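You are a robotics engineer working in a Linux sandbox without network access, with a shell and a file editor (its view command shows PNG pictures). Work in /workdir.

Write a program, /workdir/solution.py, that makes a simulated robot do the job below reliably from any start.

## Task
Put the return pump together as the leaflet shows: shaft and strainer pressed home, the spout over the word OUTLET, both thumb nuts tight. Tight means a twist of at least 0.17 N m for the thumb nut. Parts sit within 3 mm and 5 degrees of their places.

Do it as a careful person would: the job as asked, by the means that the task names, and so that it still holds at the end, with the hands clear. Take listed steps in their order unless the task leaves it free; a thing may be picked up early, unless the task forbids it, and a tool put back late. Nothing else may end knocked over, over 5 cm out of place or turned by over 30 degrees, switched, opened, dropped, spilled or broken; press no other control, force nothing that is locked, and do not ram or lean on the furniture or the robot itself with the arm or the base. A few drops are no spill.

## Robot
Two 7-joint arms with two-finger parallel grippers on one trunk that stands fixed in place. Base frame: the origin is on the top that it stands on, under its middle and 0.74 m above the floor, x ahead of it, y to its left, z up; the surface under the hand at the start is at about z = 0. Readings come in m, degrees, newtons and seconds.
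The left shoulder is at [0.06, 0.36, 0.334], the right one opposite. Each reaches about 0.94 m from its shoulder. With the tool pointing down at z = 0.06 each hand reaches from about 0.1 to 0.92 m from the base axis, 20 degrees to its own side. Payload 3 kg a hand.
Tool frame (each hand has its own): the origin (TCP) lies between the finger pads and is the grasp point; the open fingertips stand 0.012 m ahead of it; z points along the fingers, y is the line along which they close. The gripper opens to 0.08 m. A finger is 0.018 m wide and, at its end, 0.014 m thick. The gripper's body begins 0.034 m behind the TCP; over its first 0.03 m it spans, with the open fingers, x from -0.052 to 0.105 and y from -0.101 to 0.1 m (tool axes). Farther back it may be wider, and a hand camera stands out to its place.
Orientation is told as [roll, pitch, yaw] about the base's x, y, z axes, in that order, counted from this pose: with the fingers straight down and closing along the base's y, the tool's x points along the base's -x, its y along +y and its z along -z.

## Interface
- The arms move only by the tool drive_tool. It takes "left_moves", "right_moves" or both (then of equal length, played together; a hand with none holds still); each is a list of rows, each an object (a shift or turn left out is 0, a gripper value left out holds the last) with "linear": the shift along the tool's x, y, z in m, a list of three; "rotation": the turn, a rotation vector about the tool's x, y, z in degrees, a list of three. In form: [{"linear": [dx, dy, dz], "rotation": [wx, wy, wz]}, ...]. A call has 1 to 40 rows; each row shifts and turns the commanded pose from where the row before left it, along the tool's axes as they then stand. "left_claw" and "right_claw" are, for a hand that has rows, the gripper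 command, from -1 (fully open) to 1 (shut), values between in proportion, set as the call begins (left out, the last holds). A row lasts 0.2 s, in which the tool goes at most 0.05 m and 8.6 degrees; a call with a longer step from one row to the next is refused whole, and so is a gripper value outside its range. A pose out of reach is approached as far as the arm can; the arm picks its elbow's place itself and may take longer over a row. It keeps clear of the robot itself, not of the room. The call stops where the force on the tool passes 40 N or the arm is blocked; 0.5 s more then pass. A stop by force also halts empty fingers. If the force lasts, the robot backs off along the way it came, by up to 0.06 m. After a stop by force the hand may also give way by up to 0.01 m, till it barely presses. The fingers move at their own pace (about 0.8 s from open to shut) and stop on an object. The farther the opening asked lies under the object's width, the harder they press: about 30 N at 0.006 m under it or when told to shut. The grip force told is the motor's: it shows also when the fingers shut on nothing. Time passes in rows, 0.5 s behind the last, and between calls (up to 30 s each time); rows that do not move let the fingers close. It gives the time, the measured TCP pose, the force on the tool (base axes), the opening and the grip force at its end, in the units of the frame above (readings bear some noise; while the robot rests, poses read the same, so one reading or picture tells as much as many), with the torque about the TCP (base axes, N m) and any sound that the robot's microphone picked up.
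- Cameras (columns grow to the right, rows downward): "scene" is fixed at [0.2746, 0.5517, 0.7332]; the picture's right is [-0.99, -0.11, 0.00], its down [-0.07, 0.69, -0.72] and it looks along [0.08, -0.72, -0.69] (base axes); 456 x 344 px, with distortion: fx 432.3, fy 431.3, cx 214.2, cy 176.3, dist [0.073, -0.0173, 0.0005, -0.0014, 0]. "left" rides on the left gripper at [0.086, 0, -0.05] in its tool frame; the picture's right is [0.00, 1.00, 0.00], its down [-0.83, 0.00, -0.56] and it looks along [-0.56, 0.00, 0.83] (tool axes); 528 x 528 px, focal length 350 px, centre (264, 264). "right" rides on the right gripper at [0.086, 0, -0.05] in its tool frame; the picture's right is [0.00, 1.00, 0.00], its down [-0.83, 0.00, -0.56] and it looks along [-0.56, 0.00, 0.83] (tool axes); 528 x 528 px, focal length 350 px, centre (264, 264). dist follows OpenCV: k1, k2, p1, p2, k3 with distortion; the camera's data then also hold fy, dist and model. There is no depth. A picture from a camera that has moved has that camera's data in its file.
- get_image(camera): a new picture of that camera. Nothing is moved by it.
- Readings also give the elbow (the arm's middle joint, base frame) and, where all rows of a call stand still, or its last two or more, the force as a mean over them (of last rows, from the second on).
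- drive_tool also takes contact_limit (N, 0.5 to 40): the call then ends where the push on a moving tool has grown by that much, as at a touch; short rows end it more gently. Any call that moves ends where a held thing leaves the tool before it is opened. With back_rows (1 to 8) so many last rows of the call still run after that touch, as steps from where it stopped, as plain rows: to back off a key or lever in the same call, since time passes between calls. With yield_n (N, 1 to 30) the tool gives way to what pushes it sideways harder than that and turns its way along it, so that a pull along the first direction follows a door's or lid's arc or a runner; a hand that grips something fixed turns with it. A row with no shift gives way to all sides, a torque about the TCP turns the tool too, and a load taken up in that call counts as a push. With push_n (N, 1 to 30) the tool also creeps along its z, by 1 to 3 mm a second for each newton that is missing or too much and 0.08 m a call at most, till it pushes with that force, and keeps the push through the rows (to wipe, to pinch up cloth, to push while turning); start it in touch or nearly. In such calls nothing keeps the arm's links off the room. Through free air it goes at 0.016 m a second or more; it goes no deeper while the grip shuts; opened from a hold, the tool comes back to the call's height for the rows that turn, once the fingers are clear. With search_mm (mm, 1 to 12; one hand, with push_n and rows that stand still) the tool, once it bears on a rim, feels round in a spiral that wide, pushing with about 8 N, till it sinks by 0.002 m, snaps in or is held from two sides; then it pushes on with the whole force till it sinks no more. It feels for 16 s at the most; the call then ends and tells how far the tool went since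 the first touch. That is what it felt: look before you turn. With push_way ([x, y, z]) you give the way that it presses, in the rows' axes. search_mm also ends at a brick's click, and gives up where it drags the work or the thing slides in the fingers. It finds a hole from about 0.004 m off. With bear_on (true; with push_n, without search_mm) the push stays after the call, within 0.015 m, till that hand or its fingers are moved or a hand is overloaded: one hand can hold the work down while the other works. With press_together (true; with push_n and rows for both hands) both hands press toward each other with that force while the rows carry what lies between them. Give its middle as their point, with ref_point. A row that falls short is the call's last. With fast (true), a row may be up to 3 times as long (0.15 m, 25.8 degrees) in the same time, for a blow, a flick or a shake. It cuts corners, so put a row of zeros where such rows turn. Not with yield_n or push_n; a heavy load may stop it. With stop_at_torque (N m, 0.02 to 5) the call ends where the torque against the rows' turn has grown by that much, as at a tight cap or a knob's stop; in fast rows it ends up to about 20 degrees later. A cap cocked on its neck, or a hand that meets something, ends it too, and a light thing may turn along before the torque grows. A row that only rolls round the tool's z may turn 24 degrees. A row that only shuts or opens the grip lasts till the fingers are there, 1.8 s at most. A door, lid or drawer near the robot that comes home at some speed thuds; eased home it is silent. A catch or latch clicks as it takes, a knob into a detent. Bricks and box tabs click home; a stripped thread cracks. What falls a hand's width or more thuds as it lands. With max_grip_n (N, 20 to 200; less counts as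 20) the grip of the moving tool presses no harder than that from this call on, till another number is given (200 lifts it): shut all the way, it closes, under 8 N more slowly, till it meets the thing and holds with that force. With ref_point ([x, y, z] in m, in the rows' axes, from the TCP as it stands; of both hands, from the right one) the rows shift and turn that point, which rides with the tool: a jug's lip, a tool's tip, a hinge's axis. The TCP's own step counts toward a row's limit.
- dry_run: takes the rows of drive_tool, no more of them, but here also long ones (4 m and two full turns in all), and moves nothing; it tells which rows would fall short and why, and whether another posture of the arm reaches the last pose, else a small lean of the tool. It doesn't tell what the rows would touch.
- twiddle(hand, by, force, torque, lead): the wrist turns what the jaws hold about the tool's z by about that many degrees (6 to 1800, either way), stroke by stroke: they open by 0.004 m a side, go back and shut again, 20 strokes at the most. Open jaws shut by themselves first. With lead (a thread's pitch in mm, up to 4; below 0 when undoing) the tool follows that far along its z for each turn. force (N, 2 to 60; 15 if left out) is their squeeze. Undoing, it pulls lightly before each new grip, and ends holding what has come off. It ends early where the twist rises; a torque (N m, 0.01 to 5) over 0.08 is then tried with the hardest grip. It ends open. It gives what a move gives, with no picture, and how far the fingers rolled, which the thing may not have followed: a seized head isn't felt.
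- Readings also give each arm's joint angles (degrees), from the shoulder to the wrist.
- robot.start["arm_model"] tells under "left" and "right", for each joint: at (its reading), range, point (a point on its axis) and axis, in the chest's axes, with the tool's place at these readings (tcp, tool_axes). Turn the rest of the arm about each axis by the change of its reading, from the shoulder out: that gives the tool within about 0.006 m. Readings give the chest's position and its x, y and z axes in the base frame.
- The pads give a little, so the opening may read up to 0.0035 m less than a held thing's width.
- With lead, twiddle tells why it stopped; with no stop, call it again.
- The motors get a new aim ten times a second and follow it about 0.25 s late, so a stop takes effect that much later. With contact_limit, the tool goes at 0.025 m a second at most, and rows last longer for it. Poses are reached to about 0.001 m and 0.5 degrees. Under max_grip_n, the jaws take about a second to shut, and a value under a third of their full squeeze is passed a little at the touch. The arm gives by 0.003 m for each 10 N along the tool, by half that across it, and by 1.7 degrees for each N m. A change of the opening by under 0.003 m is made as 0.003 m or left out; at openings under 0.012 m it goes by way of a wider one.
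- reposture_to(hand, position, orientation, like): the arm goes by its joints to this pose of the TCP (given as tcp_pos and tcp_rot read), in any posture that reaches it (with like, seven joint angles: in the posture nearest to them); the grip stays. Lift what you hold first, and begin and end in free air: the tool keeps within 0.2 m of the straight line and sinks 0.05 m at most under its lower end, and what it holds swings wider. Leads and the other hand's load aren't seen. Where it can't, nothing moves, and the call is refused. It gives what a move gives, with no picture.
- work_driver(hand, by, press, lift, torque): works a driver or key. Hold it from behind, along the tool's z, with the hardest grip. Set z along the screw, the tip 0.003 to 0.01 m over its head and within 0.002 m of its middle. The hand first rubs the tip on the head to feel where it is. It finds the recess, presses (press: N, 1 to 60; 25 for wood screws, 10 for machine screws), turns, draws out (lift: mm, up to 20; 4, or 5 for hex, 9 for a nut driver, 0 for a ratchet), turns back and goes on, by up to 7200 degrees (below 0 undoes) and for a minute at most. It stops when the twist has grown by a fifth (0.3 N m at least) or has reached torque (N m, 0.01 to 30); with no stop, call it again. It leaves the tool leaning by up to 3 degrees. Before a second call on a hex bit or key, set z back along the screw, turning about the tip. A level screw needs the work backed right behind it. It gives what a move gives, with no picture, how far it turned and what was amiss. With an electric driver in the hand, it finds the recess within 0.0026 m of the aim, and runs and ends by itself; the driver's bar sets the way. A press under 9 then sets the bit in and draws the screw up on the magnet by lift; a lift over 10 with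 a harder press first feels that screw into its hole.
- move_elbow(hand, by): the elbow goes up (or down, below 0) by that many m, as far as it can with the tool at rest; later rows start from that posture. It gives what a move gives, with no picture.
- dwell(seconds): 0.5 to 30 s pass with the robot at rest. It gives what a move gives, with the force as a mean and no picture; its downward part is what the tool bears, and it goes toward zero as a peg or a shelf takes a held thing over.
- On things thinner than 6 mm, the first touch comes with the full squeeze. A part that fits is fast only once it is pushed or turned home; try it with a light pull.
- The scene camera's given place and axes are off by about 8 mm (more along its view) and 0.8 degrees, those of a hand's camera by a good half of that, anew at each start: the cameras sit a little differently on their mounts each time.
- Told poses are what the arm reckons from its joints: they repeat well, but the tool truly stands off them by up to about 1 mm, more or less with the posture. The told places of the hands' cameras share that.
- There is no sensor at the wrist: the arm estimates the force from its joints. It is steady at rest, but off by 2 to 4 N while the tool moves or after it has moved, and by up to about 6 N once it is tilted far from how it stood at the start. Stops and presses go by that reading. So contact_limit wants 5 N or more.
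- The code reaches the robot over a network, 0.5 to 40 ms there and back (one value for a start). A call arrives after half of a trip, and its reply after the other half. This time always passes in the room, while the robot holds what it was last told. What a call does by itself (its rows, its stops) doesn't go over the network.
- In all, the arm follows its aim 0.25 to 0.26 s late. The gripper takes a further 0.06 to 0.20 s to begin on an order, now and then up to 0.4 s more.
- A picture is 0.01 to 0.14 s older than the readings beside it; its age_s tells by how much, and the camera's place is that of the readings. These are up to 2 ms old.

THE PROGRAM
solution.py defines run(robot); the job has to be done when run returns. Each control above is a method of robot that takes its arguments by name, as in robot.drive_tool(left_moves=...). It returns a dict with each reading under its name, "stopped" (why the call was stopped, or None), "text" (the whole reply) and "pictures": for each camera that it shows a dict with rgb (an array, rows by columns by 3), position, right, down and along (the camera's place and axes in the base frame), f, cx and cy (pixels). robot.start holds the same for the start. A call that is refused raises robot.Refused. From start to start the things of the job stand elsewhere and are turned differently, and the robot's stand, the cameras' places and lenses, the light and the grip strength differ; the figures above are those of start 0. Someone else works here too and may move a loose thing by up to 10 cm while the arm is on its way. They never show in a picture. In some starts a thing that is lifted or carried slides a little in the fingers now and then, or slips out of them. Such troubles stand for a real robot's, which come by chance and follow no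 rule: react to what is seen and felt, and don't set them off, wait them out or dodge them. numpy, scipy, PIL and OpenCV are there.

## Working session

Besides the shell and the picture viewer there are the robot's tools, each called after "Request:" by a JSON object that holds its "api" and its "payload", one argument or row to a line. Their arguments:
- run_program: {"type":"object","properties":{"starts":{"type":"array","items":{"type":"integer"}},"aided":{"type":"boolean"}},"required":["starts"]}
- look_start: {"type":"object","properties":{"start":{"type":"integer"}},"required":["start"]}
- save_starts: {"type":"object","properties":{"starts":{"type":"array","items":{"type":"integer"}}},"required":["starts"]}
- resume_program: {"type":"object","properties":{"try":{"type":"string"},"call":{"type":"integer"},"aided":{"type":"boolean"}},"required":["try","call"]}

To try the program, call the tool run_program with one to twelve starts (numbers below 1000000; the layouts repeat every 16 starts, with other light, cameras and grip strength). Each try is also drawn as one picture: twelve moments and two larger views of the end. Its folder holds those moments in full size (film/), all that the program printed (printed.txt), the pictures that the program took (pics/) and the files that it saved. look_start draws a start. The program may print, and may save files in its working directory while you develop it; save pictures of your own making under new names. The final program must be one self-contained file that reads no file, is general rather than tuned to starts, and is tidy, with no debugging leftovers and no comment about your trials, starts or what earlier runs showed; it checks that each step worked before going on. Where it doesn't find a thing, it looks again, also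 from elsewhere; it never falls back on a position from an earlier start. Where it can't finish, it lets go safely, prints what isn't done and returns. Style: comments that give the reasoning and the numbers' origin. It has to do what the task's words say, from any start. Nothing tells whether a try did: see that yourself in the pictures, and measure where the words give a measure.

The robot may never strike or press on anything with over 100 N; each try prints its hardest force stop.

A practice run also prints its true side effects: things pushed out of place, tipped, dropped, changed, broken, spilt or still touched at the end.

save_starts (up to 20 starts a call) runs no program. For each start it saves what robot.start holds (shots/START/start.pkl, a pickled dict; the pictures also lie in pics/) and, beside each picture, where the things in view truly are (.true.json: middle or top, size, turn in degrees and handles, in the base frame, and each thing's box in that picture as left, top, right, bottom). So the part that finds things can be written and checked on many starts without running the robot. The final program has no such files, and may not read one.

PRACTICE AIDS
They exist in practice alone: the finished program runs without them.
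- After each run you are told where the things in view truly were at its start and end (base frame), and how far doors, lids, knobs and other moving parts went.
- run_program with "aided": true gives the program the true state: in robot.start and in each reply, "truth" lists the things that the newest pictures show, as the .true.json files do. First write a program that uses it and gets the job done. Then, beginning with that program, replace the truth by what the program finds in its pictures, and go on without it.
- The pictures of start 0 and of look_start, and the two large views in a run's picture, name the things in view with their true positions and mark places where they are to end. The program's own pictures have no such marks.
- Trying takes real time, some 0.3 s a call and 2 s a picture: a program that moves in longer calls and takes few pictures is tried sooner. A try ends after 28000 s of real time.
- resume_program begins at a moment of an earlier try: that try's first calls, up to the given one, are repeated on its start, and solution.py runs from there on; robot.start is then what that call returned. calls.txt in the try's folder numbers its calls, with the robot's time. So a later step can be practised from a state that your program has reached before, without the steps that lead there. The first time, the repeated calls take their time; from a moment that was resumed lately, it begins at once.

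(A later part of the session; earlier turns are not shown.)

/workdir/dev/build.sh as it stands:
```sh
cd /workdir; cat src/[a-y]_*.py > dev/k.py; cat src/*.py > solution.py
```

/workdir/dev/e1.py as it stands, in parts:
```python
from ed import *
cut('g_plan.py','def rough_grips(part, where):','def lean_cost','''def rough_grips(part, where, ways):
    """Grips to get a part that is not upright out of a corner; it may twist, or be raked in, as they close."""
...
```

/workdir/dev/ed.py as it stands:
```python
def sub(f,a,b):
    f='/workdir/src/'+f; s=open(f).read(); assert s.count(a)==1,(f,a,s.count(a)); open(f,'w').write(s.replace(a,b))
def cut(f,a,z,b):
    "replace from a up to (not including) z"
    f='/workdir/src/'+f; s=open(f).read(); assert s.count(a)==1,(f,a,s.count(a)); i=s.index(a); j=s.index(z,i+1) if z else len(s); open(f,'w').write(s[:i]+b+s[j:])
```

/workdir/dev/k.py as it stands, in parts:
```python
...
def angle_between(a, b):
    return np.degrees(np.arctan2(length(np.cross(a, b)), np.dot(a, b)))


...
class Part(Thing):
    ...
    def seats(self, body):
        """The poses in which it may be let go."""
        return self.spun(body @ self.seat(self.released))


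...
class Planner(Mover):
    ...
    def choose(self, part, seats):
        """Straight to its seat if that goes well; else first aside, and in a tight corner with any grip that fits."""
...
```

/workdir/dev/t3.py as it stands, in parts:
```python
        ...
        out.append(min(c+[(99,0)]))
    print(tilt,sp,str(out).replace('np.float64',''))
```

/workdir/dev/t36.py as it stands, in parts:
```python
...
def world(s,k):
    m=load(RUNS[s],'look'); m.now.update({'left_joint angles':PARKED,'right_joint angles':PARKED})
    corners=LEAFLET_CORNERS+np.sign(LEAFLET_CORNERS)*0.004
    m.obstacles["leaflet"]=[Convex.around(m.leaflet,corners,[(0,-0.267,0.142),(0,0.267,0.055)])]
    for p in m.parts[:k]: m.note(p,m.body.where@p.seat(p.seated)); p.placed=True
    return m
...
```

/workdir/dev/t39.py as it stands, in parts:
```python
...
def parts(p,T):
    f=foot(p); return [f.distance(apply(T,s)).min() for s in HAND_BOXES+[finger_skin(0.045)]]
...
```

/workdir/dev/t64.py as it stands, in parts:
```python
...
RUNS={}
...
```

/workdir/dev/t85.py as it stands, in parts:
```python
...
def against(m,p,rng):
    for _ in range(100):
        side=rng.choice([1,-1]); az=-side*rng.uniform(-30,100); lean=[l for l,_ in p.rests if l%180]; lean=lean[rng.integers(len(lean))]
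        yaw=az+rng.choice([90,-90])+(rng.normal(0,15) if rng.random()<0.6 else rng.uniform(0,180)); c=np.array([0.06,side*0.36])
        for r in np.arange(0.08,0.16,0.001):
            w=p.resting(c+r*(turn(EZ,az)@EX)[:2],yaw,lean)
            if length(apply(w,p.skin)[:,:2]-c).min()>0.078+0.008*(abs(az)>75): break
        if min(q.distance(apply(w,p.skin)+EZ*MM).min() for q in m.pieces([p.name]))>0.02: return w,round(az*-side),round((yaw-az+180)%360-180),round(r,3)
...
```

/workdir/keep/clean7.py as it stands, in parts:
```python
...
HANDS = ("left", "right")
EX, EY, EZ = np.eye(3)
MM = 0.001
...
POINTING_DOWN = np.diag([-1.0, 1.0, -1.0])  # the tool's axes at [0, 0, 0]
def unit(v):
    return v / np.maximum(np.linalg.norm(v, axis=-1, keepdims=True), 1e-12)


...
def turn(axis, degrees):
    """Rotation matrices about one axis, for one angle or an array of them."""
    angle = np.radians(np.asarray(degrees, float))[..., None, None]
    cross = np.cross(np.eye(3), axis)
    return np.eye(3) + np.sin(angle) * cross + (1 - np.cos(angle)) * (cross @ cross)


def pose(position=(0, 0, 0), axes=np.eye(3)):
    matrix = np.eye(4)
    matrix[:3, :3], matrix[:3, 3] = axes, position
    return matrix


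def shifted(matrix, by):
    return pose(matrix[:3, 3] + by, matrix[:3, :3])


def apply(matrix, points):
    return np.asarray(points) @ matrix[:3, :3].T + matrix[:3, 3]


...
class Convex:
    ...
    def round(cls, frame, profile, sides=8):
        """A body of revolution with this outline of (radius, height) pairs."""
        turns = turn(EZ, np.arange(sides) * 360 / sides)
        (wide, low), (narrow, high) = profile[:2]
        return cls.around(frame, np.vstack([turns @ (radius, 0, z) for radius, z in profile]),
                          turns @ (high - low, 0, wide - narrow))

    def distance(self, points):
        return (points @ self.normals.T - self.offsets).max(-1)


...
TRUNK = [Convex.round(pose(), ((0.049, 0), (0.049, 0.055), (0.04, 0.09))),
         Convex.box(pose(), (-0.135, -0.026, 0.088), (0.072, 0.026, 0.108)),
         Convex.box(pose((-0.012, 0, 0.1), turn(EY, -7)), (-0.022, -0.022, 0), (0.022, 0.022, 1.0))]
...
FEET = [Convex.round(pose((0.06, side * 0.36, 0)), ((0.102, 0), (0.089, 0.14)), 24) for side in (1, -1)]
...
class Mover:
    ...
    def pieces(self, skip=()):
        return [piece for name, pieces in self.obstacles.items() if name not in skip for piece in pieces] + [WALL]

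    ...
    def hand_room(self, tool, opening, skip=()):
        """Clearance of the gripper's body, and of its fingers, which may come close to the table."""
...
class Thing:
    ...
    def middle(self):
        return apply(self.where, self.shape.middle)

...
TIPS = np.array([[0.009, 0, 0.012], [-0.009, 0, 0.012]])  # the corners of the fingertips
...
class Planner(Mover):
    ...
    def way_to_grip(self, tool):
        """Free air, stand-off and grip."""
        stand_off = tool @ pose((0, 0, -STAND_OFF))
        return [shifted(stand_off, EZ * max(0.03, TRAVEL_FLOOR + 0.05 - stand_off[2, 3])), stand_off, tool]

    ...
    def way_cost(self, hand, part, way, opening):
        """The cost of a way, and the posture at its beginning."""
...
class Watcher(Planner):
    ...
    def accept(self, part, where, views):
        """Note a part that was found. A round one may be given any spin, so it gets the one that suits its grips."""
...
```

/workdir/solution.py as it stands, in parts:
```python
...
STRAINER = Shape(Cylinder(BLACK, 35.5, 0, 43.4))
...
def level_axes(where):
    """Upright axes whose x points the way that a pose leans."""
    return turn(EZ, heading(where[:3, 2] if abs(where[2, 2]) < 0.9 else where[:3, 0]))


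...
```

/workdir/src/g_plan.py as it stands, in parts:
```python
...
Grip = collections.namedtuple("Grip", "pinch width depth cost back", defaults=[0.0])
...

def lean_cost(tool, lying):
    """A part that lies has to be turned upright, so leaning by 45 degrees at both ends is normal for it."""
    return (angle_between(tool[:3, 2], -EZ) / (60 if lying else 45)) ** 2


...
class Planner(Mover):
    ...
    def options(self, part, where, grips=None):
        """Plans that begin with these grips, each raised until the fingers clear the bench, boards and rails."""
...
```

Request:
{"api": "run_program", "payload": {
  "starts": [340,341,342,343,344,345,346,347,348,349,350,351]
}}

```text
start 340: the program ran to its end; ended at 1357 s after 907 calls; force stops 0; side effects: none; picture: runs/088_start340/film.png
truly, at the start (base frame, m): impeller middle [0.221, 0.069, 0.033], turned -158.0 degrees; orange seal ring middle [0.128, 0.135, 0.021], turned -83.0 degrees; blue pump cover middle [0.144, -0.094, 0.021], turned 12.0 degrees; thumb nut middle [0.203, -0.211, 0.013], turned 101.0 degrees; thumb nut middle [0.216, -0.279, 0.013], turned 35.0 degrees; intake strainer middle [0.35, -0.423, 0.018], turned 14.0 degrees; leaflet middle [0.65, -0.04, 0.133], turned -82.0 degrees
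truly, at the end (base frame, m): impeller middle [0.29, -0.12, 0.075], turned 121.0 degrees; blue pump cover middle [0.274, -0.119, 0.109], turned -90.0 degrees; ceramic shaft middle [0.29, -0.12, 0.071], turned -16.0 degrees; thumb nut middle [0.29, -0.074, 0.111], turned 55.0 degrees; thumb nut middle [0.29, -0.166, 0.111], turned -52.0 degrees; intake strainer middle [0.291, -0.119, 0.138], turned -30.0 degrees; leaflet middle [0.65, -0.04, 0.133], turned -82.0 degrees; pump parts holder middle [0.125, 0.17, 0.014], turned -84.0 degrees
The pump is assembled.

start 341: the program ran to its end; ended at 1305 s after 881 calls; force stops 0; side effects: none; picture: runs/088_start341/film.png
truly, at the start (base frame, m): impeller middle [0.353, 0.256, 0.033], turned 103.0 degrees; orange seal ring middle [0.215, 0.32, 0.021], turned -85.0 degrees; blue pump cover middle [0.437, -0.024, 0.021], turned -79.0 degrees; ceramic shaft middle [0.207, 0.413, 0.051], turned -85.0 degrees; thumb nut middle [0.168, 0.04, 0.013], turned 136.0 degrees; thumb nut middle [0.36, -0.229, 0.013], turned 160.0 degrees; intake strainer middle [0.281, -0.266, 0.018], turned 120.0 degrees; leaflet middle [0.62, -0.053, 0.133], turned -93.0 degrees
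truly, at the end (base frame, m): blue pump cover middle [0.274, 0.029, 0.109], turned -91.0 degrees; thumb nut middle [0.29, 0.076, 0.111], turned 58.0 degrees; thumb nut middle [0.29, -0.016, 0.111], turned -117.0 degrees; intake strainer middle [0.29, 0.029, 0.138], turned 30.0 degrees; leaflet middle [0.62, -0.053, 0.133], turned -93.0 degrees; pump parts holder middle [0.212, 0.355, 0.014], turned -85.0 degrees
seal ring: the right hand did not arrive: stopped in row 9 (right hand): the held thing left the tool; the commanded pose is now the measured one
The pump is assembled.

start 342: the program ran to its end; ended at 1339 s after 917 calls; force stops 0; side effects: none; picture: runs/088_start342/film.png
truly, at the start (base frame, m): impeller middle [0.341, 0.344, 0.033], turned 67.0 degrees; orange seal ring middle [0.109, 0.509, 0.021], turned -74.0 degrees; blue pump cover middle [0.215, -0.058, 0.021], turned 116.0 degrees; ceramic shaft middle [0.084, 0.599, 0.051], turned -74.0 degrees; thumb nut middle [0.368, 0.276, 0.013], turned 126.0 degrees; thumb nut middle [0.339, 0.104, 0.013], turned -36.0 degrees; intake strainer middle [0.109, -0.053, 0.018], turned 175.0 degrees; leaflet middle [0.552, 0.276, 0.133], turned -92.0 degrees; pump parts holder middle [0.099, 0.543, 0.014], turned -74.0 degrees
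truly, at the end (base frame, m): blue pump cover middle [0.224, 0.229, 0.109], turned -90.0 degrees; thumb nut middle [0.24, 0.184, 0.111], turned 179.0 degrees; thumb nut middle [0.24, 0.276, 0.111], turned 53.0 degrees; intake strainer middle [0.24, 0.229, 0.138], turned -38.0 degrees; leaflet middle [0.552, 0.276, 0.133], turned -92.0 degrees; pump parts holder middle [0.099, 0.543, 0.014], turned -74.0 degrees
The pump is assembled.

start 343: the program ran to its end; ended at 1364 s after 897 calls; force stops 0; side effects: none; picture: runs/088_start343/film.png
truly, at the start (base frame, m): impeller middle [0.28, 0.238, 0.033], turned 44.0 degrees; orange seal ring middle [0.373, 0.315, 0.021], turned -104.0 degrees; blue pump cover middle [0.19, -0.033, 0.021], turned -95.0 degrees; ceramic shaft middle [0.396, 0.405, 0.051], turned -104.0 degrees; thumb nut middle [0.25, -0.134, 0.013], turned 48.0 degrees; thumb nut middle [0.162, 0.083, 0.013], turned 65.0 degrees; intake strainer middle [0.28, -0.051, 0.018], turned -111.0 degrees; leaflet middle [0.518, 0.004, 0.133], turned -73.0 degrees; pump parts holder middle [0.382, 0.349, 0.014], turned -104.0 degrees
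truly, at the end (base frame, m): orange seal ring middle [0.29, 0.079, 0.086], turned -151.0 degrees; blue pump cover middle [0.274, 0.079, 0.109], turned -90.0 degrees; thumb nut middle [0.29, 0.126, 0.111], turned 100.0 degrees; thumb nut middle [0.29, 0.034, 0.111], turned -153.0 degrees; intake strainer middle [0.29, 0.079, 0.138], turned -74.0 degrees; leaflet middle [0.518, 0.004, 0.133], turned -73.0 degrees; pump parts holder middle [0.382, 0.349, 0.014], turned -104.0 degrees
first thumb nut: the left hand did not arrive: stopped in row 12 (left hand): the held thing left the tool; the commanded pose is now the measured one
The pump is assembled.

start 344: the program ran to its end; ended at 1320 s after 905 calls; force stops 0; side effects: none; picture: runs/088_start344/film.png
truly, at the start (base frame, m): impeller middle [0.072, 0.196, 0.033], turned -87.0 degrees; orange seal ring middle [0.184, 0.201, 0.021], turned -75.0 degrees; blue pump cover middle [0.342, -0.436, 0.021], turned -163.0 degrees; ceramic shaft middle [0.161, 0.291, 0.051], turned -75.0 degrees; thumb nut middle [0.158, -0.215, 0.013], turned 54.0 degrees; thumb nut middle [0.355, -0.187, 0.013], turned 105.0 degrees; intake strainer middle [0.338, -0.129, 0.018], turned -6.0 degrees; leaflet middle [0.553, -0.038, 0.133], turned -70.0 degrees
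truly, at the end (base frame, m): blue pump cover middle [0.275, -0.02, 0.109], turned -90.0 degrees; thumb nut middle [0.29, -0.066, 0.111], turned -112.0 degrees; thumb nut middle [0.29, 0.026, 0.111], turned 72.0 degrees; intake strainer middle [0.291, -0.02, 0.138], turned -28.0 degrees; leaflet middle [0.553, -0.038, 0.133], turned -70.0 degrees; pump parts holder middle [0.176, 0.235, 0.014], turned -75.0 degrees
The pump is assembled.

start 345: the program ran to its end; ended at 1285 s after 856 calls; force stops 0; side effects: none; picture: runs/088_start345/film.png
truly, at the start (base frame, m): impeller middle [0.118, -0.134, 0.033], turned 90.0 degrees; orange seal ring middle [0.166, 0.077, 0.021], turned -77.0 degrees; blue pump cover middle [0.287, -0.634, 0.021], turned -84.0 degrees; ceramic shaft middle [0.144, 0.168, 0.051], turned -77.0 degrees; thumb nut middle [0.423, -0.126, 0.013], turned -90.0 degrees; thumb nut middle [0.24, -0.372, 0.013], turned -4.0 degrees; intake strainer middle [0.372, -0.494, 0.018], turned 12.0 degrees; leaflet middle [0.653, -0.169, 0.133], turned -100.0 degrees
truly, at the end (base frame, m): impeller middle [0.29, -0.22, 0.074], turned 159.0 degrees; blue pump cover middle [0.274, -0.22, 0.109], turned -90.0 degrees; ceramic shaft middle [0.29, -0.22, 0.071], turned -39.0 degrees; thumb nut middle [0.29, -0.266, 0.111], turned -114.0 degrees; thumb nut middle [0.29, -0.174, 0.111], turned 68.0 degrees; intake strainer middle [0.29, -0.22, 0.138], turned 135.0 degrees; leaflet middle [0.653, -0.169, 0.133], turned -100.0 degrees; pump parts holder middle [0.157, 0.111, 0.014], turned -77.0 degrees
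strainer: the right hand did not arrive: stopped in row 4 (right hand): the held thing left the tool; the commanded pose is now the measured one
The pump is assembled.

start 346: the program ran to its end; ended at 1510 s after 1018 calls; force stops 0; side effects: none; picture: runs/088_start346/film.png
truly, at the start (base frame, m): orange seal ring middle [0.268, 0.167, 0.021], turned -70.0 degrees; blue pump cover middle [0.362, -0.246, 0.021], turned 170.0 degrees; ceramic shaft middle [0.236, 0.254, 0.051], turned -70.0 degrees; thumb nut middle [0.235, -0.33, 0.013], turned 140.0 degrees; thumb nut middle [0.256, -0.389, 0.013], turned -138.0 degrees; intake strainer middle [0.237, -0.255, 0.018], turned 132.0 degrees; leaflet middle [0.563, 0.057, 0.133], turned -81.0 degrees
truly, at the end (base frame, m): orange seal ring middle [0.29, -0.02, 0.086], turned -155.0 degrees; blue pump cover middle [0.274, -0.02, 0.109], turned -90.0 degrees; thumb nut middle [0.29, 0.026, 0.111], turned -40.0 degrees; thumb nut middle [0.29, -0.066, 0.111], turned -82.0 degrees; intake strainer middle [0.29, -0.02, 0.138], turned 105.0 degrees; leaflet middle [0.563, 0.057, 0.133], turned -81.0 degrees; pump parts holder middle [0.256, 0.2, 0.014], turned -70.0 degrees
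impeller: the right hand did not arrive: stopped in row 5 (right hand): the held thing left the tool; the commanded pose is now the measured one
cover: the left hand did not arrive: stopped in row 5 (left hand): the held thing left the tool; the commanded pose is now the measured one
second thumb nut: the left hand did not arrive: stopped in row 6 (left hand): the held thing left the tool; the commanded pose is now the measured one
The pump is assembled.

start 347: the program ran to its end; ended at 1423 s after 926 calls; force stops 0; side effects: none; picture: runs/088_start347/film.png
truly, at the start (base frame, m): impeller middle [0.468, -0.223, 0.033], turned -6.0 degrees; orange seal ring middle [0.246, 0.218, 0.021], turned -79.0 degrees; ceramic shaft middle [0.228, 0.309, 0.051], turned -79.0 degrees; thumb nut middle [0.206, -0.078, 0.013], turned -158.0 degrees; thumb nut middle [0.264, -0.286, 0.013], turned -90.0 degrees; intake strainer middle [0.23, -0.519, 0.018], turned 178.0 degrees; leaflet middle [0.642, -0.2, 0.133], turned -94.0 degrees
truly, at the end (base frame, m): impeller middle [0.29, -0.12, 0.073], turned 18.0 degrees; blue pump cover middle [0.274, -0.12, 0.109], turned -90.0 degrees; ceramic shaft middle [0.29, -0.12, 0.071], turned -32.0 degrees; thumb nut middle [0.29, -0.074, 0.111], turned 53.0 degrees; thumb nut middle [0.29, -0.166, 0.111], turned -136.0 degrees; intake strainer middle [0.29, -0.12, 0.138], turned -19.0 degrees; leaflet middle [0.642, -0.2, 0.133], turned -94.0 degrees; pump parts holder middle [0.239, 0.252, 0.014], turned -79.0 degrees
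impeller: it does not show on its seat
The pump is assembled.

start 348: the program ran to its end; ended at 1265 s after 862 calls; force stops 0; side effects: none; picture: runs/088_start348/film.png
truly, at the start (base frame, m): impeller middle [0.121, 0.223, 0.033], turned 70.0 degrees; orange seal ring middle [0.256, 0.188, 0.021], turned -124.0 degrees; blue pump cover middle [0.236, -0.506, 0.021], turned -141.0 degrees; ceramic shaft middle [0.308, 0.265, 0.051], turned -124.0 degrees; thumb nut middle [0.176, 0.056, 0.013], turned 164.0 degrees; thumb nut middle [0.279, -0.16, 0.013], turned -127.0 degrees; intake strainer middle [0.125, -0.114, 0.018], turned -16.0 degrees; leaflet middle [0.557, 0.056, 0.133], turned -111.0 degrees
truly, at the end (base frame, m): blue pump cover middle [0.275, -0.02, 0.109], turned -90.0 degrees; thumb nut middle [0.29, -0.066, 0.111], turned -135.0 degrees; thumb nut middle [0.29, 0.026, 0.111], turned 87.0 degrees; intake strainer middle [0.291, -0.02, 0.138], turned -150.0 degrees; leaflet middle [0.557, 0.056, 0.133], turned -111.0 degrees; pump parts holder middle [0.275, 0.217, 0.014], turned -124.0 degrees
The pump is assembled.

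start 349: the program ran to its end; ended at 1742 s after 1125 calls; force stops 0; side effects: none; picture: runs/088_start349/film.png
truly, at the start (base frame, m): impeller middle [0.258, 0.355, 0.033], turned 124.0 degrees; orange seal ring middle [0.184, 0.492, 0.021], turned -129.0 degrees; blue pump cover middle [0.251, -0.29, 0.021], turned -99.0 degrees; ceramic shaft middle [0.242, 0.565, 0.051], turned -129.0 degrees; thumb nut middle [0.415, 0.064, 0.013], turned 104.0 degrees; intake strainer middle [0.375, -0.112, 0.018], turned 34.0 degrees; leaflet middle [0.591, 0.268, 0.133], turned -97.0 degrees
truly, at the end (base frame, m): orange seal ring middle [0.291, 0.18, 0.086], turned -142.0 degrees; blue pump cover middle [0.274, 0.18, 0.109], turned -90.0 degrees; thumb nut middle [0.29, 0.226, 0.111], turned 56.0 degrees; thumb nut middle [0.29, 0.134, 0.111], turned -107.0 degrees; intake strainer middle [0.29, 0.18, 0.138], turned -29.0 degrees; leaflet middle [0.591, 0.268, 0.133], turned -97.0 degrees; pump parts holder middle [0.205, 0.52, 0.014], turned -129.0 degrees
impeller: the right hand did not arrive: stopped in row 9 (right hand): the held thing left the tool; the commanded pose is now the measured one
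impeller: the fingers did not get hold of it
impeller: the right hand did not arrive: stopped in row 9 (right hand): the held thing left the tool; the commanded pose is now the measured one
impeller: the right hand did not arrive: stopped in row 2 (right hand): the held thing left the tool; the commanded pose is now the measured one
cover: the left arm did not arrive: stopped (right hand): the held thing left the tool; the commanded pose is now the measured one
The pump is assembled.

start 350: the program ran to its end; ended at 1421 s after 967 calls; force stops 0; side effects: none; picture: runs/088_start350/film.png
truly, at the start (base frame, m): impeller middle [0.215, -0.104, 0.033], turned -82.0 degrees; orange seal ring middle [0.216, 0.179, 0.021], turned -57.0 degrees; blue pump cover middle [0.394, -0.188, 0.021], turned 44.0 degrees; thumb nut middle [0.397, -0.052, 0.013], turned -42.0 degrees; thumb nut middle [0.131, -0.233, 0.013], turned -83.0 degrees; intake strainer middle [0.266, -0.349, 0.018], turned -121.0 degrees; leaflet middle [0.608, -0.14, 0.133], turned -92.0 degrees
truly, at the end (base frame, m): blue pump cover middle [0.274, -0.02, 0.109], turned -90.0 degrees; thumb nut middle [0.29, 0.026, 0.111], turned 88.0 degrees; thumb nut middle [0.29, -0.066, 0.111], turned -109.0 degrees; intake strainer middle [0.29, -0.02, 0.138], turned 15.0 degrees; pump parts holder middle [0.197, 0.209, 0.014], turned -57.0 degrees; leaflet middle [0.608, -0.14, 0.133], turned -92.0 degrees
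impeller: it does not show on its seat
strainer: the right arm did not arrive: None
The pump is assembled.

start 351: the program ran to its end; ended at 1267 s after 856 calls; force stops 0; side effects: none; picture: runs/088_start351/film.png
truly, at the start (base frame, m): impeller middle [0.108, 0.229, 0.033], turned 89.0 degrees; orange seal ring middle [0.33, 0.409, 0.021], turned -111.0 degrees; blue pump cover middle [0.408, 0.198, 0.021], turned -141.0 degrees; ceramic shaft middle [0.363, 0.496, 0.051], turned -111.0 degrees; thumb nut middle [0.25, -0.091, 0.013], turned 24.0 degrees; thumb nut middle [0.142, 0.134, 0.013], turned 65.0 degrees; intake strainer middle [0.371, -0.389, 0.018], turned 16.0 degrees; leaflet middle [0.65, 0.101, 0.133], turned -101.0 degrees
truly, at the end (base frame, m): orange seal ring middle [0.29, 0.081, 0.086], turned -149.0 degrees; blue pump cover middle [0.274, 0.08, 0.109], turned -91.0 degrees; thumb nut middle [0.29, 0.034, 0.111], turned -150.0 degrees; thumb nut middle [0.29, 0.126, 0.111], turned 105.0 degrees; intake strainer middle [0.29, 0.08, 0.138], turned -31.0 degrees; leaflet middle [0.65, 0.101, 0.133], turned -101.0 degrees; pump parts holder middle [0.342, 0.442, 0.014], turned -111.0 degrees
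cover: the right hand did not arrive: stopped in row 5 (right hand): the held thing left the tool; the commanded pose is now the measured one
The pump is assembled.
```

```bash
cd /workdir; cd dev; cat > t87.py <<'E'
from t85 import *
def touches(m,p):
    axis=p.where[:3,2]; across=unit(np.cross(axis,EZ)); R=p.width/2
    room=lambda q:min(x.distance(q[None]).min() for x in m.pieces([p.name])+TRUNK+FEET)
    way=max((across,-across),key=lambda w:room(p.middle+0.04*w))
    best=(np.inf,)
    m.costs={}
    for ahead,along,spin,tilt in itertools.product((0,0.3,0.6,0.9),(p.grip_at,) if p is not m.strainer else (0.006,0.022,0.037),range(0,360,10),(-15,30,40,50,58,65)):
        point=apply(p.where,EZ*along)+EZ*R+way*ahead*R
        axes=turn(EZ,spin)@POINTING_DOWN@turn(EY,SIGN*tilt)
        tool=pose(point-min(TIPS@axes.T,key=lambda t:t[2]),axes)
        if 4*ahead+1>best[0] or m.hand_room(shifted(tool,-EZ*R*0.4+way*R),0,[p.name])<MM: continue
        c=4*ahead+m.way_cost(HANDS[int(p.middle[1]>0)],p,m.way_to_grip(tool),0)[0]
        if c<best[0]: best=(round(float(c),1),ahead,along,spin,tilt,round(float(m.hand_room(tool,0,[p.name])*1000)),round(abs(float(axes[:,1]@way)),2))
    return best
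SIGN=1 if (POINTING_DOWN@turn(EY,40))[2,0]>0 else -1
if __name__=='__main__':
    half=int(sys.argv[1]); rng=np.random.default_rng(half); print('sign',SIGN)
    for s in sorted(RUNS)[half::2]:
        for k in (4,6,5,6,1):
            m=world(s,k); p=m.parts[k]; w,*info=against(m,p,rng)
            m.accept(p,w,[]); t=time.time()
            print(s,p.name,info,touches(m,p),f'{time.time()-t:.0f}s',flush=True)
E
(OMP_NUM_THREADS=1 timeout 300 python t87.py 0 > /tmp/a0.txt 2>&1 &  OMP_NUM_THREADS=1 timeout 300 python t87.py 1 > /tmp/a1.txt 2>&1; wait); cat /tmp/a0.txt /tmp/a1.txt | sed 's/np.float64//g; s/array//g'
```

```text
sign 1
0 first thumb nut [5, 82, (0.091)] (9.4, 0.9, (0.03), 10, 65, 7, 0.22) 2s
0 strainer [89, 8, (0.109)] (4.5, 0, 0.037, 300, 58, 5, 0.93) 6s
0 second thumb nut [92, -125, (0.103)] (inf,) 2s
0 strainer [65, 82, (0.097)] (10.2, 0.9, 0.022, 80, 58, 10, 0.4) 8s
0 impeller [9, -92, (0.098)] (5.8, 0.6, (0.062), 350, 65, 14, 0.02) 3s
2 first thumb nut [57, -21, (0.103)] (inf,) 2s
2 strainer [100, 27, (0.114)] (7.7, 0.6, 0.037, 50, 65, 17, 0.23) 10s
2 second thumb nut [59, 98, (0.092)] (inf,) 3s
2 strainer [10, -92, (0.096)] (6.1, 0.6, 0.006, 20, 65, 13, 0.2) 8s
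2 impeller [17, -67, (0.101)] (inf,) 2s
4 first thumb nut [14, -49, (0.098)] (6.4, 0.3, (0.03), 10, 65, 7, 0.7) 2s
4 strainer [1, -109, (0.101)] (6.3, 0.6, 0.037, 350, 65, 12, 0.18) 8s
4 second thumb nut [-10, 132, (0.095)] (inf,) 2s
4 strainer [23, 116, (0.103)] (3.7, 0, 0.006, 10, 65, 15, 0.63) 6s
4 impeller [9, -54, (0.112)] (2.6, 0, (0.062), 10, 65, 19, 0.57) 2s
6 first thumb nut [17, 77, (0.091)] (8.9, 0.9, (0.03), 20, 65, 7, 0.27) 2s
6 strainer [51, 173, (0.101)] (2.0, 0, 0.006, 50, 65, 17, 0.99) 2s
6 second thumb nut [69, 81, (0.091)] (9.0, 0.9, (0.03), 70, 65, 6, 0.19) 2s
6 strainer [65, -102, (0.098)] (inf,) 6s
6 impeller [82, -98, (0.106)] (5.4, 0, (0.062), 70, 65, 10, 0.08) 3s
8 first thumb nut [96, 176, (0.099)] (inf,) 2s
8 strainer [0, -42, (0.106)] (3.9, 0, 0.037, 10, 65, 17, 0.62) 6s
8 second thumb nut [40, 97, (0.092)] (inf,) 2s
8 strainer [50, -99, (0.097)] (6.1, 0.6, 0.006, 60, 58, 10, 0.32) 8s
8 impeller [79, 103, (0.106)] (5.1, 0, (0.062), 290, 65, 10, 0.06) 3s
10 first thumb nut [96, 69, (0.099)] (inf,) 2s
10 strainer [85, 92, (0.104)] (5.1, 0, 0.006, 70, 65, 10, 0.3) 9s
10 second thumb nut [46, 11, (0.104)] (4.9, 0, (0.03), 310, 58, 5, 0.97) 2s
10 strainer [24, -157, (0.105)] (2.9, 0, 0.006, 350, 58, 14, 0.99) 3s
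10 impeller [18, -125, (0.096)] (inf,) 2s
12 first thumb nut [-11, -82, (0.091)] (inf,) 2s
12 strainer [77, -88, (0.104)] (4.5, 0.3, 0.006, 290, 65, 15, 0.09) 7s
12 second thumb nut [17, 139, (0.095)] (inf,) 2s
12 strainer [93, -112, (0.11)] (7.5, 0.6, 0.037, 60, 65, 16, 0.18) 10s
12 impeller [20, 54, (0.112)] (2.6, 0, (0.062), 340, 65, 19, 0.58) 2s
14 first thumb nut [85, -65, (0.101)] (inf,) 2s
14 strainer [-6, -124, (0.105)] (3.5, 0, 0.006, 10, 65, 17, 0.77) 6s
14 second thumb nut [95, 65, (0.101)] (inf,) 2s
14 strainer [2, 39, (0.107)] (2.0, 0, 0.037, 10, 65, 17, 0.86) 2s
14 impeller [-8, 11, (0.138)] (1.2, 0, (0.062), 340, 65, 21, 0.77) 1s
sign 1
1 first thumb nut [94, 146, (0.103)] (inf,) 2s
1 strainer [-26, -101, (0.098)] (inf,) 7s
1 second thumb nut [72, 91, (0.091)] (inf,) 2s
1 strainer [-4, 90, (0.096)] (6.7, 0.6, 0.006, 350, 65, 12, 0.24) 7s
1 impeller [30, -88, (0.097)] (6.3, 0.6, (0.062), 30, 58, 11, 0.02) 2s
3 first thumb nut [47, 2, (0.103)] (inf,) 2s
3 strainer [36, -81, (0.097)] (inf,) 5s
3 second thumb nut [59, -79, (0.091)] (inf,) 2s
3 strainer [31, -89, (0.096)] (6.3, 0.6, 0.006, 40, 65, 12, 0.14) 9s
3 impeller [64, -39, (0.126)] (0.9, 0, (0.062), 60, 58, 18, 0.81) 0s
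5 first thumb nut [53, -63, (0.093)] (inf,) 2s
5 strainer [33, 101, (0.098)] (5.5, 0.3, 0.006, 20, 65, 11, 0.41) 8s
5 second thumb nut [-27, 59, (0.095)] (inf,) 2s
5 strainer [56, -87, (0.096)] (6.7, 0.6, 0.037, 300, 58, 10, 0.12) 8s
5 impeller [78, 100, (0.106)] (5.5, 0, (0.062), 70, 65, 9, 0.31) 3s
7 first thumb nut [19, -58, (0.095)] (8.8, 0.9, (0.03), 350, 65, 6, 0.4) 2s
7 strainer [22, -74, (0.1)] (4.9, 0, 0.037, 330, 58, 8, 0.41) 8s
7 second thumb nut [-16, -111, (0.094)] (inf,) 2s
7 strainer [26, 24, (0.105)] (1.7, 0, 0.037, 30, 65, 17, 0.94) 2s
7 impeller [14, -103, (0.098)] (6.7, 0.6, (0.062), 350, 65, 13, 0.3) 3s
9 first thumb nut [2, 92, (0.091)] (inf,) 2s
9 strainer [69, 90, (0.096)] (7.6, 0.6, 0.006, 290, 58, 9, 0.02) 7s
9 second thumb nut [25, -80, (0.091)] (inf,) 2s
9 strainer [64, -81, (0.098)] (5.9, 0.3, 0.037, 290, 58, 9, 0.26) 7s
9 impeller [-16, 99, (0.098)] (inf,) 2s
11 first thumb nut [73, -95, (0.091)] (inf,) 2s
11 strainer [35, -106, (0.1)] (8.5, 0.9, 0.037, 10, 65, 15, 0.15) 8s
11 second thumb nut [-13, -37, (0.101)] (inf,) 2s
11 strainer [70, -107, (0.1)] (5.3, 0, 0.006, 70, 65, 10, 0.3) 8s
11 impeller [22, -68, (0.101)] (4.8, 0, (0.062), 20, 65, 8, 0.42) 3s
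13 first thumb nut [65, 114, (0.094)] (inf,) 2s
13 strainer [21, 23, (0.105)] (inf,) 5s
13 second thumb nut [38, -79, (0.091)] (inf,) 2s
13 strainer [-4, 155, (0.105)] (5.1, 0.3, 0.006, 350, 58, 10, 0.98) 7s
13 impeller [53, -90, (0.097)] (5.8, 0.6, (0.062), 50, 65, 13, 0.05) 3s
15 first thumb nut [-28, 141, (0.095)] (inf,) 2s
15 strainer [28, -83, (0.097)] (5.4, 0.3, 0.037, 20, 65, 10, 0.26) 8s
15 second thumb nut [9, 103, (0.093)] (inf,) 2s
15 strainer [49, 155, (0.105)] (1.9, 0, 0.006, 50, 65, 17, 0.9) 2s
15 impeller [69, 104, (0.098)] (6.0, 0.6, (0.062), 70, 65, 13, 0.23) 3s
```

```bash
cd /workdir/dev; cat > t88.py <<'E'
# strainer near an arm's foot: plan or not
from t85 import *
if __name__=='__main__':
    half=int(sys.argv[1]); rng=np.random.default_rng(half); n=bad=0
    for s in sorted(RUNS)[half::2]:
        for extra in (0,0.02,0.045):
            m=world(s,6); p=m.parts[6]; w,*info=against(m,p,rng); c=np.array([0.06,0.36*np.sign(w[1,3]),0])
            w=shifted(w,unit((apply(w,p.shape.middle)-c)*(1,1,0))*extra)
            if min(q.distance(apply(w,p.skin)+EZ*MM).min() for q in m.pieces([p.name]))<0.005: continue
            m.accept(p,w,[]); t=time.time(); pl=m.choose(p,p.seats(m.body.where)); n+=1; bad+=pl is None
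            print(extra,s,info,pl and (round(pl.cost,1),pl.hand,round(pl.width*1000),(pl.held[:3,3]*1000).round(),pl.held[:3,1].round(1),round(angle_between((w@pl.held)[:3,2],-EZ))),f'{time.time()-t:.0f}s',flush=True)
    print('bad',bad,n)
E
(OMP_NUM_THREADS=1 timeout 570 python t88.py 0 > /tmp/a0.txt 2>&1 &  OMP_NUM_THREADS=1 timeout 570 python t88.py 1 > /tmp/a1.txt 2>&1; wait); cat /tmp/a0.txt /tmp/a1.txt | sed 's/np.float64//g; s/array//g' | sort | tee /tmp/before.txt
```

```text
0 0 [5, -88, (0.096)] None 38s
0 1 [94, -110, (0.109)] None 39s
0 10 [-16, -103, (0.099)] None 33s
0 11 [95, -72, (0.109)] None 38s
0 12 [35, -99, (0.098)] None 36s
0 13 [11, 122, (0.105)] None 35s
0 2 [-26, -58, (0.104)] None 39s
0 3 [22, 86, (0.096)] None 41s
0 4 [20, 87, (0.096)] None 43s
0 5 [96, 122, (0.113)] None 39s
0 6 [86, 119, (0.112)] None 41s
0 7 [36, -89, (0.096)] None 37s
0 8 [74, 80, (0.098)] None 36s
0 9 [82, -5, (0.109)] None 43s
0.02 0 [89, 41, (0.115)] ((6.7), 'right', 36, ([ 0.,  0., 32.]), ([-0., -1.,  0.]), 15) 10s
0.02 1 [-26, 7, (0.101)] ((9.2), 'right', 36, ([-10.,   0.,  37.]), ([0., 1., 0.]), 50) 13s
0.02 10 [94, 99, (0.105)] None 35s
0.02 11 [89, 69, (0.11)] ((10.9), 'right', 45, ([ 0., -3., 35.]), ([-0. , -0.9, -0.5]), 25) 14s
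0.02 13 [-29, 106, (0.1)] None 42s
0.02 2 [40, -74, (0.1)] None 38s
0.02 3 [6, -75, (0.1)] None 39s
0.02 4 [64, 95, (0.097)] None 39s
0.02 5 [71, 75, (0.099)] None 38s
0.02 6 [78, 133, (0.114)] ((9.2), 'right', 40, ([-10.,  -1.,   7.]), ([-0. ,  1. , -0.3]), 25) 15s
0.02 7 [77, -128, (0.114)] ((7.6), 'right', 45, ([-10.,   3.,   8.]), ([0. , 0.9, 0.5]), 25) 14s
0.02 8 [-4, 83, (0.097)] None 37s
0.02 9 [-29, -140, (0.107)] ((10.7), 'right', 51, ([-10.,   6.,  10.]), ([-0. , -0.9, -0.5]), 50) 14s
0.045 0 [92, -90, (0.104)] ((11.4), 'left', 62, ([-7.,  8., 26.]), ([ 0.2,  0.8, -0.6]), 32) 33s
0.045 1 [72, 99, (0.097)] ((12.7), 'left', 65, ([  0., -12.,  13.]), ([ 0. , -0.9,  0.5]), 25) 13s
0.045 10 [99, -7, (0.109)] ((5.1), 'left', 36, ([ 0., -0., 32.]), ([-0., -1., -0.]), 0) 10s
0.045 11 [-22, -60, (0.104)] ((9.3), 'right', 36, ([-10.,   0.,  37.]), ([0., 1., 0.]), 50) 14s
0.045 13 [52, 69, (0.102)] ((8.5), 'left', 52, ([ 0., -0., 22.]), ([-0. , -0.9, -0.5]), 25) 14s
0.045 2 [-14, -154, (0.106)] ((6.6), 'left', 36, ([-10.,   0.,  22.]), ([-0., -1., -0.]), 50) 14s
0.045 3 [64, -96, (0.097)] None 42s
0.045 4 [12, -78, (0.098)] ((11.1), 'right', 51, ([-10.,   6.,  33.]), ([-0. ,  0.9, -0.5]), 50) 13s
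0.045 5 [81, -91, (0.104)] ((12.7), 'left', 51, ([-10.,   6.,  10.]), ([-0. , -0.9, -0.5]), 50) 13s
0.045 6 [-22, -84, (0.097)] ((12.4), 'right', 51, ([-10.,   6.,  33.]), ([-0. ,  0.9, -0.5]), 50) 13s
0.045 7 [74, 103, (0.099)] ((9.0), 'left', 45, ([ 0., -3.,  8.]), ([-0. ,  0.9, -0.5]), 25) 14s
0.045 8 [57, 110, (0.101)] ((9.2), 'left', 45, ([-10.,  -3.,   8.]), ([-0. ,  0.9, -0.5]), 25) 15s
0.045 9 [7, -86, (0.096)] ((12.0), 'right', 51, ([-10.,   6.,  33.]), ([-0. ,  0.9, -0.5]), 50) 13s
```

```bash
cd /workdir/dev; python - <<'E'
from ed import *
sub('g_plan.py','''def lean_cost(tool, lying):''','''def wall_grips(part, where):
    """A strainer that lies close along something tall can be pinched by the two ends of its upper wall."""
    if part.shape is not STRAINER or abs(where[2, 2]) > 0.3:
        return []
    found, middle = [], apply(where, part.shape.middle)
    for side, skew, tilt, share in itertools.product((90, 270), (0, -12, 12), (-15, 15, 35, 50, 57, 64), (0.4, 0.8)):
        across = level_axes(where) @ turn(EZ, side) @ POINTING_DOWN
        wall = middle - across @ turn(EY, share * tilt) @ EZ * 0.016  # the middle of a wall 3 mm thick
        pinch = pose(wall, turn(EZ, skew) @ across @ turn(EY, tilt))
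        found.append(Grip(pinch, 2 * part.shape.middle[2] + abs(skew) * MM / 3, np.inf, 3 + abs(skew) / 12, back=0.004))
    return found


def lean_cost(tool, lying):''')
sub('g_plan.py','''            return best
        for ways, bearable in''','''            return best
        options += self.options(part, part.where, wall_grips(part, part.where))
        for ways, bearable in''')
E
cd ..; sh dev/build.sh; awk 'length>120' solution.py; cp keep/clean7.py solution.py; cd dev
(OMP_NUM_THREADS=1 timeout 570 python t88.py 0 > /tmp/a0.txt 2>&1 &  OMP_NUM_THREADS=1 timeout 570 python t88.py 1 > /tmp/a1.txt 2>&1; wait); cat /tmp/a0.txt /tmp/a1.txt | sed 's/np.float64//g; s/array//g' | sort
```

```text
0 0 [5, -88, (0.096)] None 40s
0 1 [94, -110, (0.109)] None 42s
0 10 [-16, -103, (0.099)] None 34s
0 11 [95, -72, (0.109)] None 39s
0 12 [35, -99, (0.098)] None 35s
0 13 [11, 122, (0.105)] None 35s
0 15 [26, 24, (0.105)] None 42s
0 2 [-26, -58, (0.104)] None 40s
0 3 [22, 86, (0.096)] None 43s
0 4 [20, 87, (0.096)] None 45s
0 5 [96, 122, (0.113)] None 42s
0 6 [86, 119, (0.112)] None 42s
0 7 [36, -89, (0.096)] None 39s
0 8 [74, 80, (0.098)] None 38s
0 9 [82, -5, (0.109)] None 45s
0.02 0 [89, 41, (0.115)] ((6.7), 'right', 36, ([ 0.,  0., 32.]), ([-0., -1.,  0.]), 15) 11s
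0.02 1 [-26, 7, (0.101)] ((9.2), 'right', 36, ([-10.,   0.,  37.]), ([0., 1., 0.]), 50) 15s
0.02 10 [94, 99, (0.105)] None 35s
0.02 11 [89, 69, (0.11)] ((10.9), 'right', 45, ([ 0., -3., 35.]), ([-0. , -0.9, -0.5]), 25) 15s
0.02 12 [65, -102, (0.098)] ((12.5), 'left', 47, ([-17.,   9.,  21.]), ([-0. , -0.2, -1. ]), 57) 14s
0.02 13 [-29, 106, (0.1)] ((8.4), 'right', 43, ([-13., -15.,  22.]), ([ 0., -0.,  1.]), 57) 14s
0.02 15 [14, -103, (0.099)] ((8.7), 'left', 47, ([-17.,   9.,  21.]), ([-0. , -0.2, -1. ]), 57) 14s
0.02 2 [40, -74, (0.1)] None 40s
0.02 3 [6, -75, (0.1)] ((8.9), 'left', 43, ([-17.,  10.,  22.]), ([-0.,  0., -1.]), 57) 13s
0.02 4 [64, 95, (0.097)] None 40s
0.02 5 [71, 75, (0.099)] ((12.3), 'left', 47, ([-18.,  -8.,  22.]), ([0. , 0.2, 1. ]), 50) 15s
0.02 6 [78, 133, (0.114)] ((9.2), 'right', 40, ([-10.,  -1.,   7.]), ([-0. ,  1. , -0.3]), 25) 16s
0.02 7 [77, -128, (0.114)] ((7.6), 'right', 45, ([-10.,   3.,   8.]), ([0. , 0.9, 0.5]), 25) 15s
0.02 8 [-4, 83, (0.097)] ((8.0), 'right', 43, ([-13., -15.,  22.]), ([ 0., -0.,  1.]), 57) 14s
0.02 9 [-29, -140, (0.107)] ((10.7), 'right', 51, ([-10.,   6.,  10.]), ([-0. , -0.9, -0.5]), 50) 15s
0.045 0 [92, -90, (0.104)] ((8.4), 'left', 47, ([-20.,   3.,  22.]), ([ 0. , -0.2,  1. ]), 15) 14s
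0.045 1 [72, 99, (0.097)] ((7.0), 'left', 43, ([-20.,  -4.,  22.]), ([-0.,  0., -1.]), 15) 15s
0.045 10 [99, -7, (0.109)] ((5.1), 'left', 36, ([ 0., -0., 32.]), ([-0., -1., -0.]), 0) 11s
0.045 11 [-22, -60, (0.104)] ((8.3), 'left', 47, ([-17.,  10.,  21.]), ([-0. , -0.2, -1. ]), 35) 15s
0.045 12 [65, -96, (0.097)] ((6.7), 'right', 43, ([-20.,   4.,  22.]), ([ 0., -0.,  1.]), 15) 10s
0.045 13 [52, 69, (0.102)] ((4.7), 'left', 43, ([-20.,  -4.,  22.]), ([-0.,  0., -1.]), 15) 13s
0.045 15 [2, -100, (0.098)] ((5.7), 'right', 43, ([-15.,  13.,  22.]), ([-0.,  0., -1.]), 50) 13s
0.045 2 [-14, -154, (0.106)] ((8.1), 'right', 47, ([-19.,   6.,  21.]), ([-0. , -0.2, -1. ]), 35) 16s
0.045 3 [64, -96, (0.097)] ((6.1), 'left', 43, ([-20.,   4.,  22.]), ([ 0., -0.,  1.]), 15) 11s
0.045 4 [12, -78, (0.098)] ((5.7), 'left', 43, ([-20.,   4.,  22.]), ([ 0., -0.,  1.]), 15) 12s
0.045 5 [81, -91, (0.104)] ((6.5), 'right', 43, ([-20.,   4.,  22.]), ([ 0., -0.,  1.]), 15) 13s
0.045 6 [-22, -84, (0.097)] ((5.7), 'right', 43, ([-15.,  13.,  22.]), ([-0.,  0., -1.]), 50) 13s
0.045 7 [74, 103, (0.099)] ((6.4), 'left', 43, ([-20.,  -4.,  22.]), ([-0.,  0., -1.]), 15) 12s
0.045 8 [57, 110, (0.101)] ((5.6), 'left', 43, ([-20.,  -4.,  22.]), ([-0.,  0., -1.]), 15) 15s
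0.045 9 [7, -86, (0.096)] ((6.2), 'left', 43, ([-17.,  10.,  22.]), ([-0.,  0., -1.]), 57) 13s
bad 8 24
```

```bash
cd /workdir && cmp solution.py keep/clean7.py && echo SAME && diff -rq src keep/src_088; wc -l solution.py; python3 -m py_compile solution.py && echo OK; grep -n -i -E "open\(|imwrite|np\.save|pickle|truth|\.save\(|start [0-9]|trial|earlier run|debug" solution.py | head -30
```

```text
SAME
Files src/g_plan.py and keep/src_088/g_plan.py differ
2442 solution.py
OK
447:            trials = ways[better][burdens[better].argsort()[:8]]
448:            way = next((trial for trial in trials if all(map(clear, trial, trial[1:]))), way)
```

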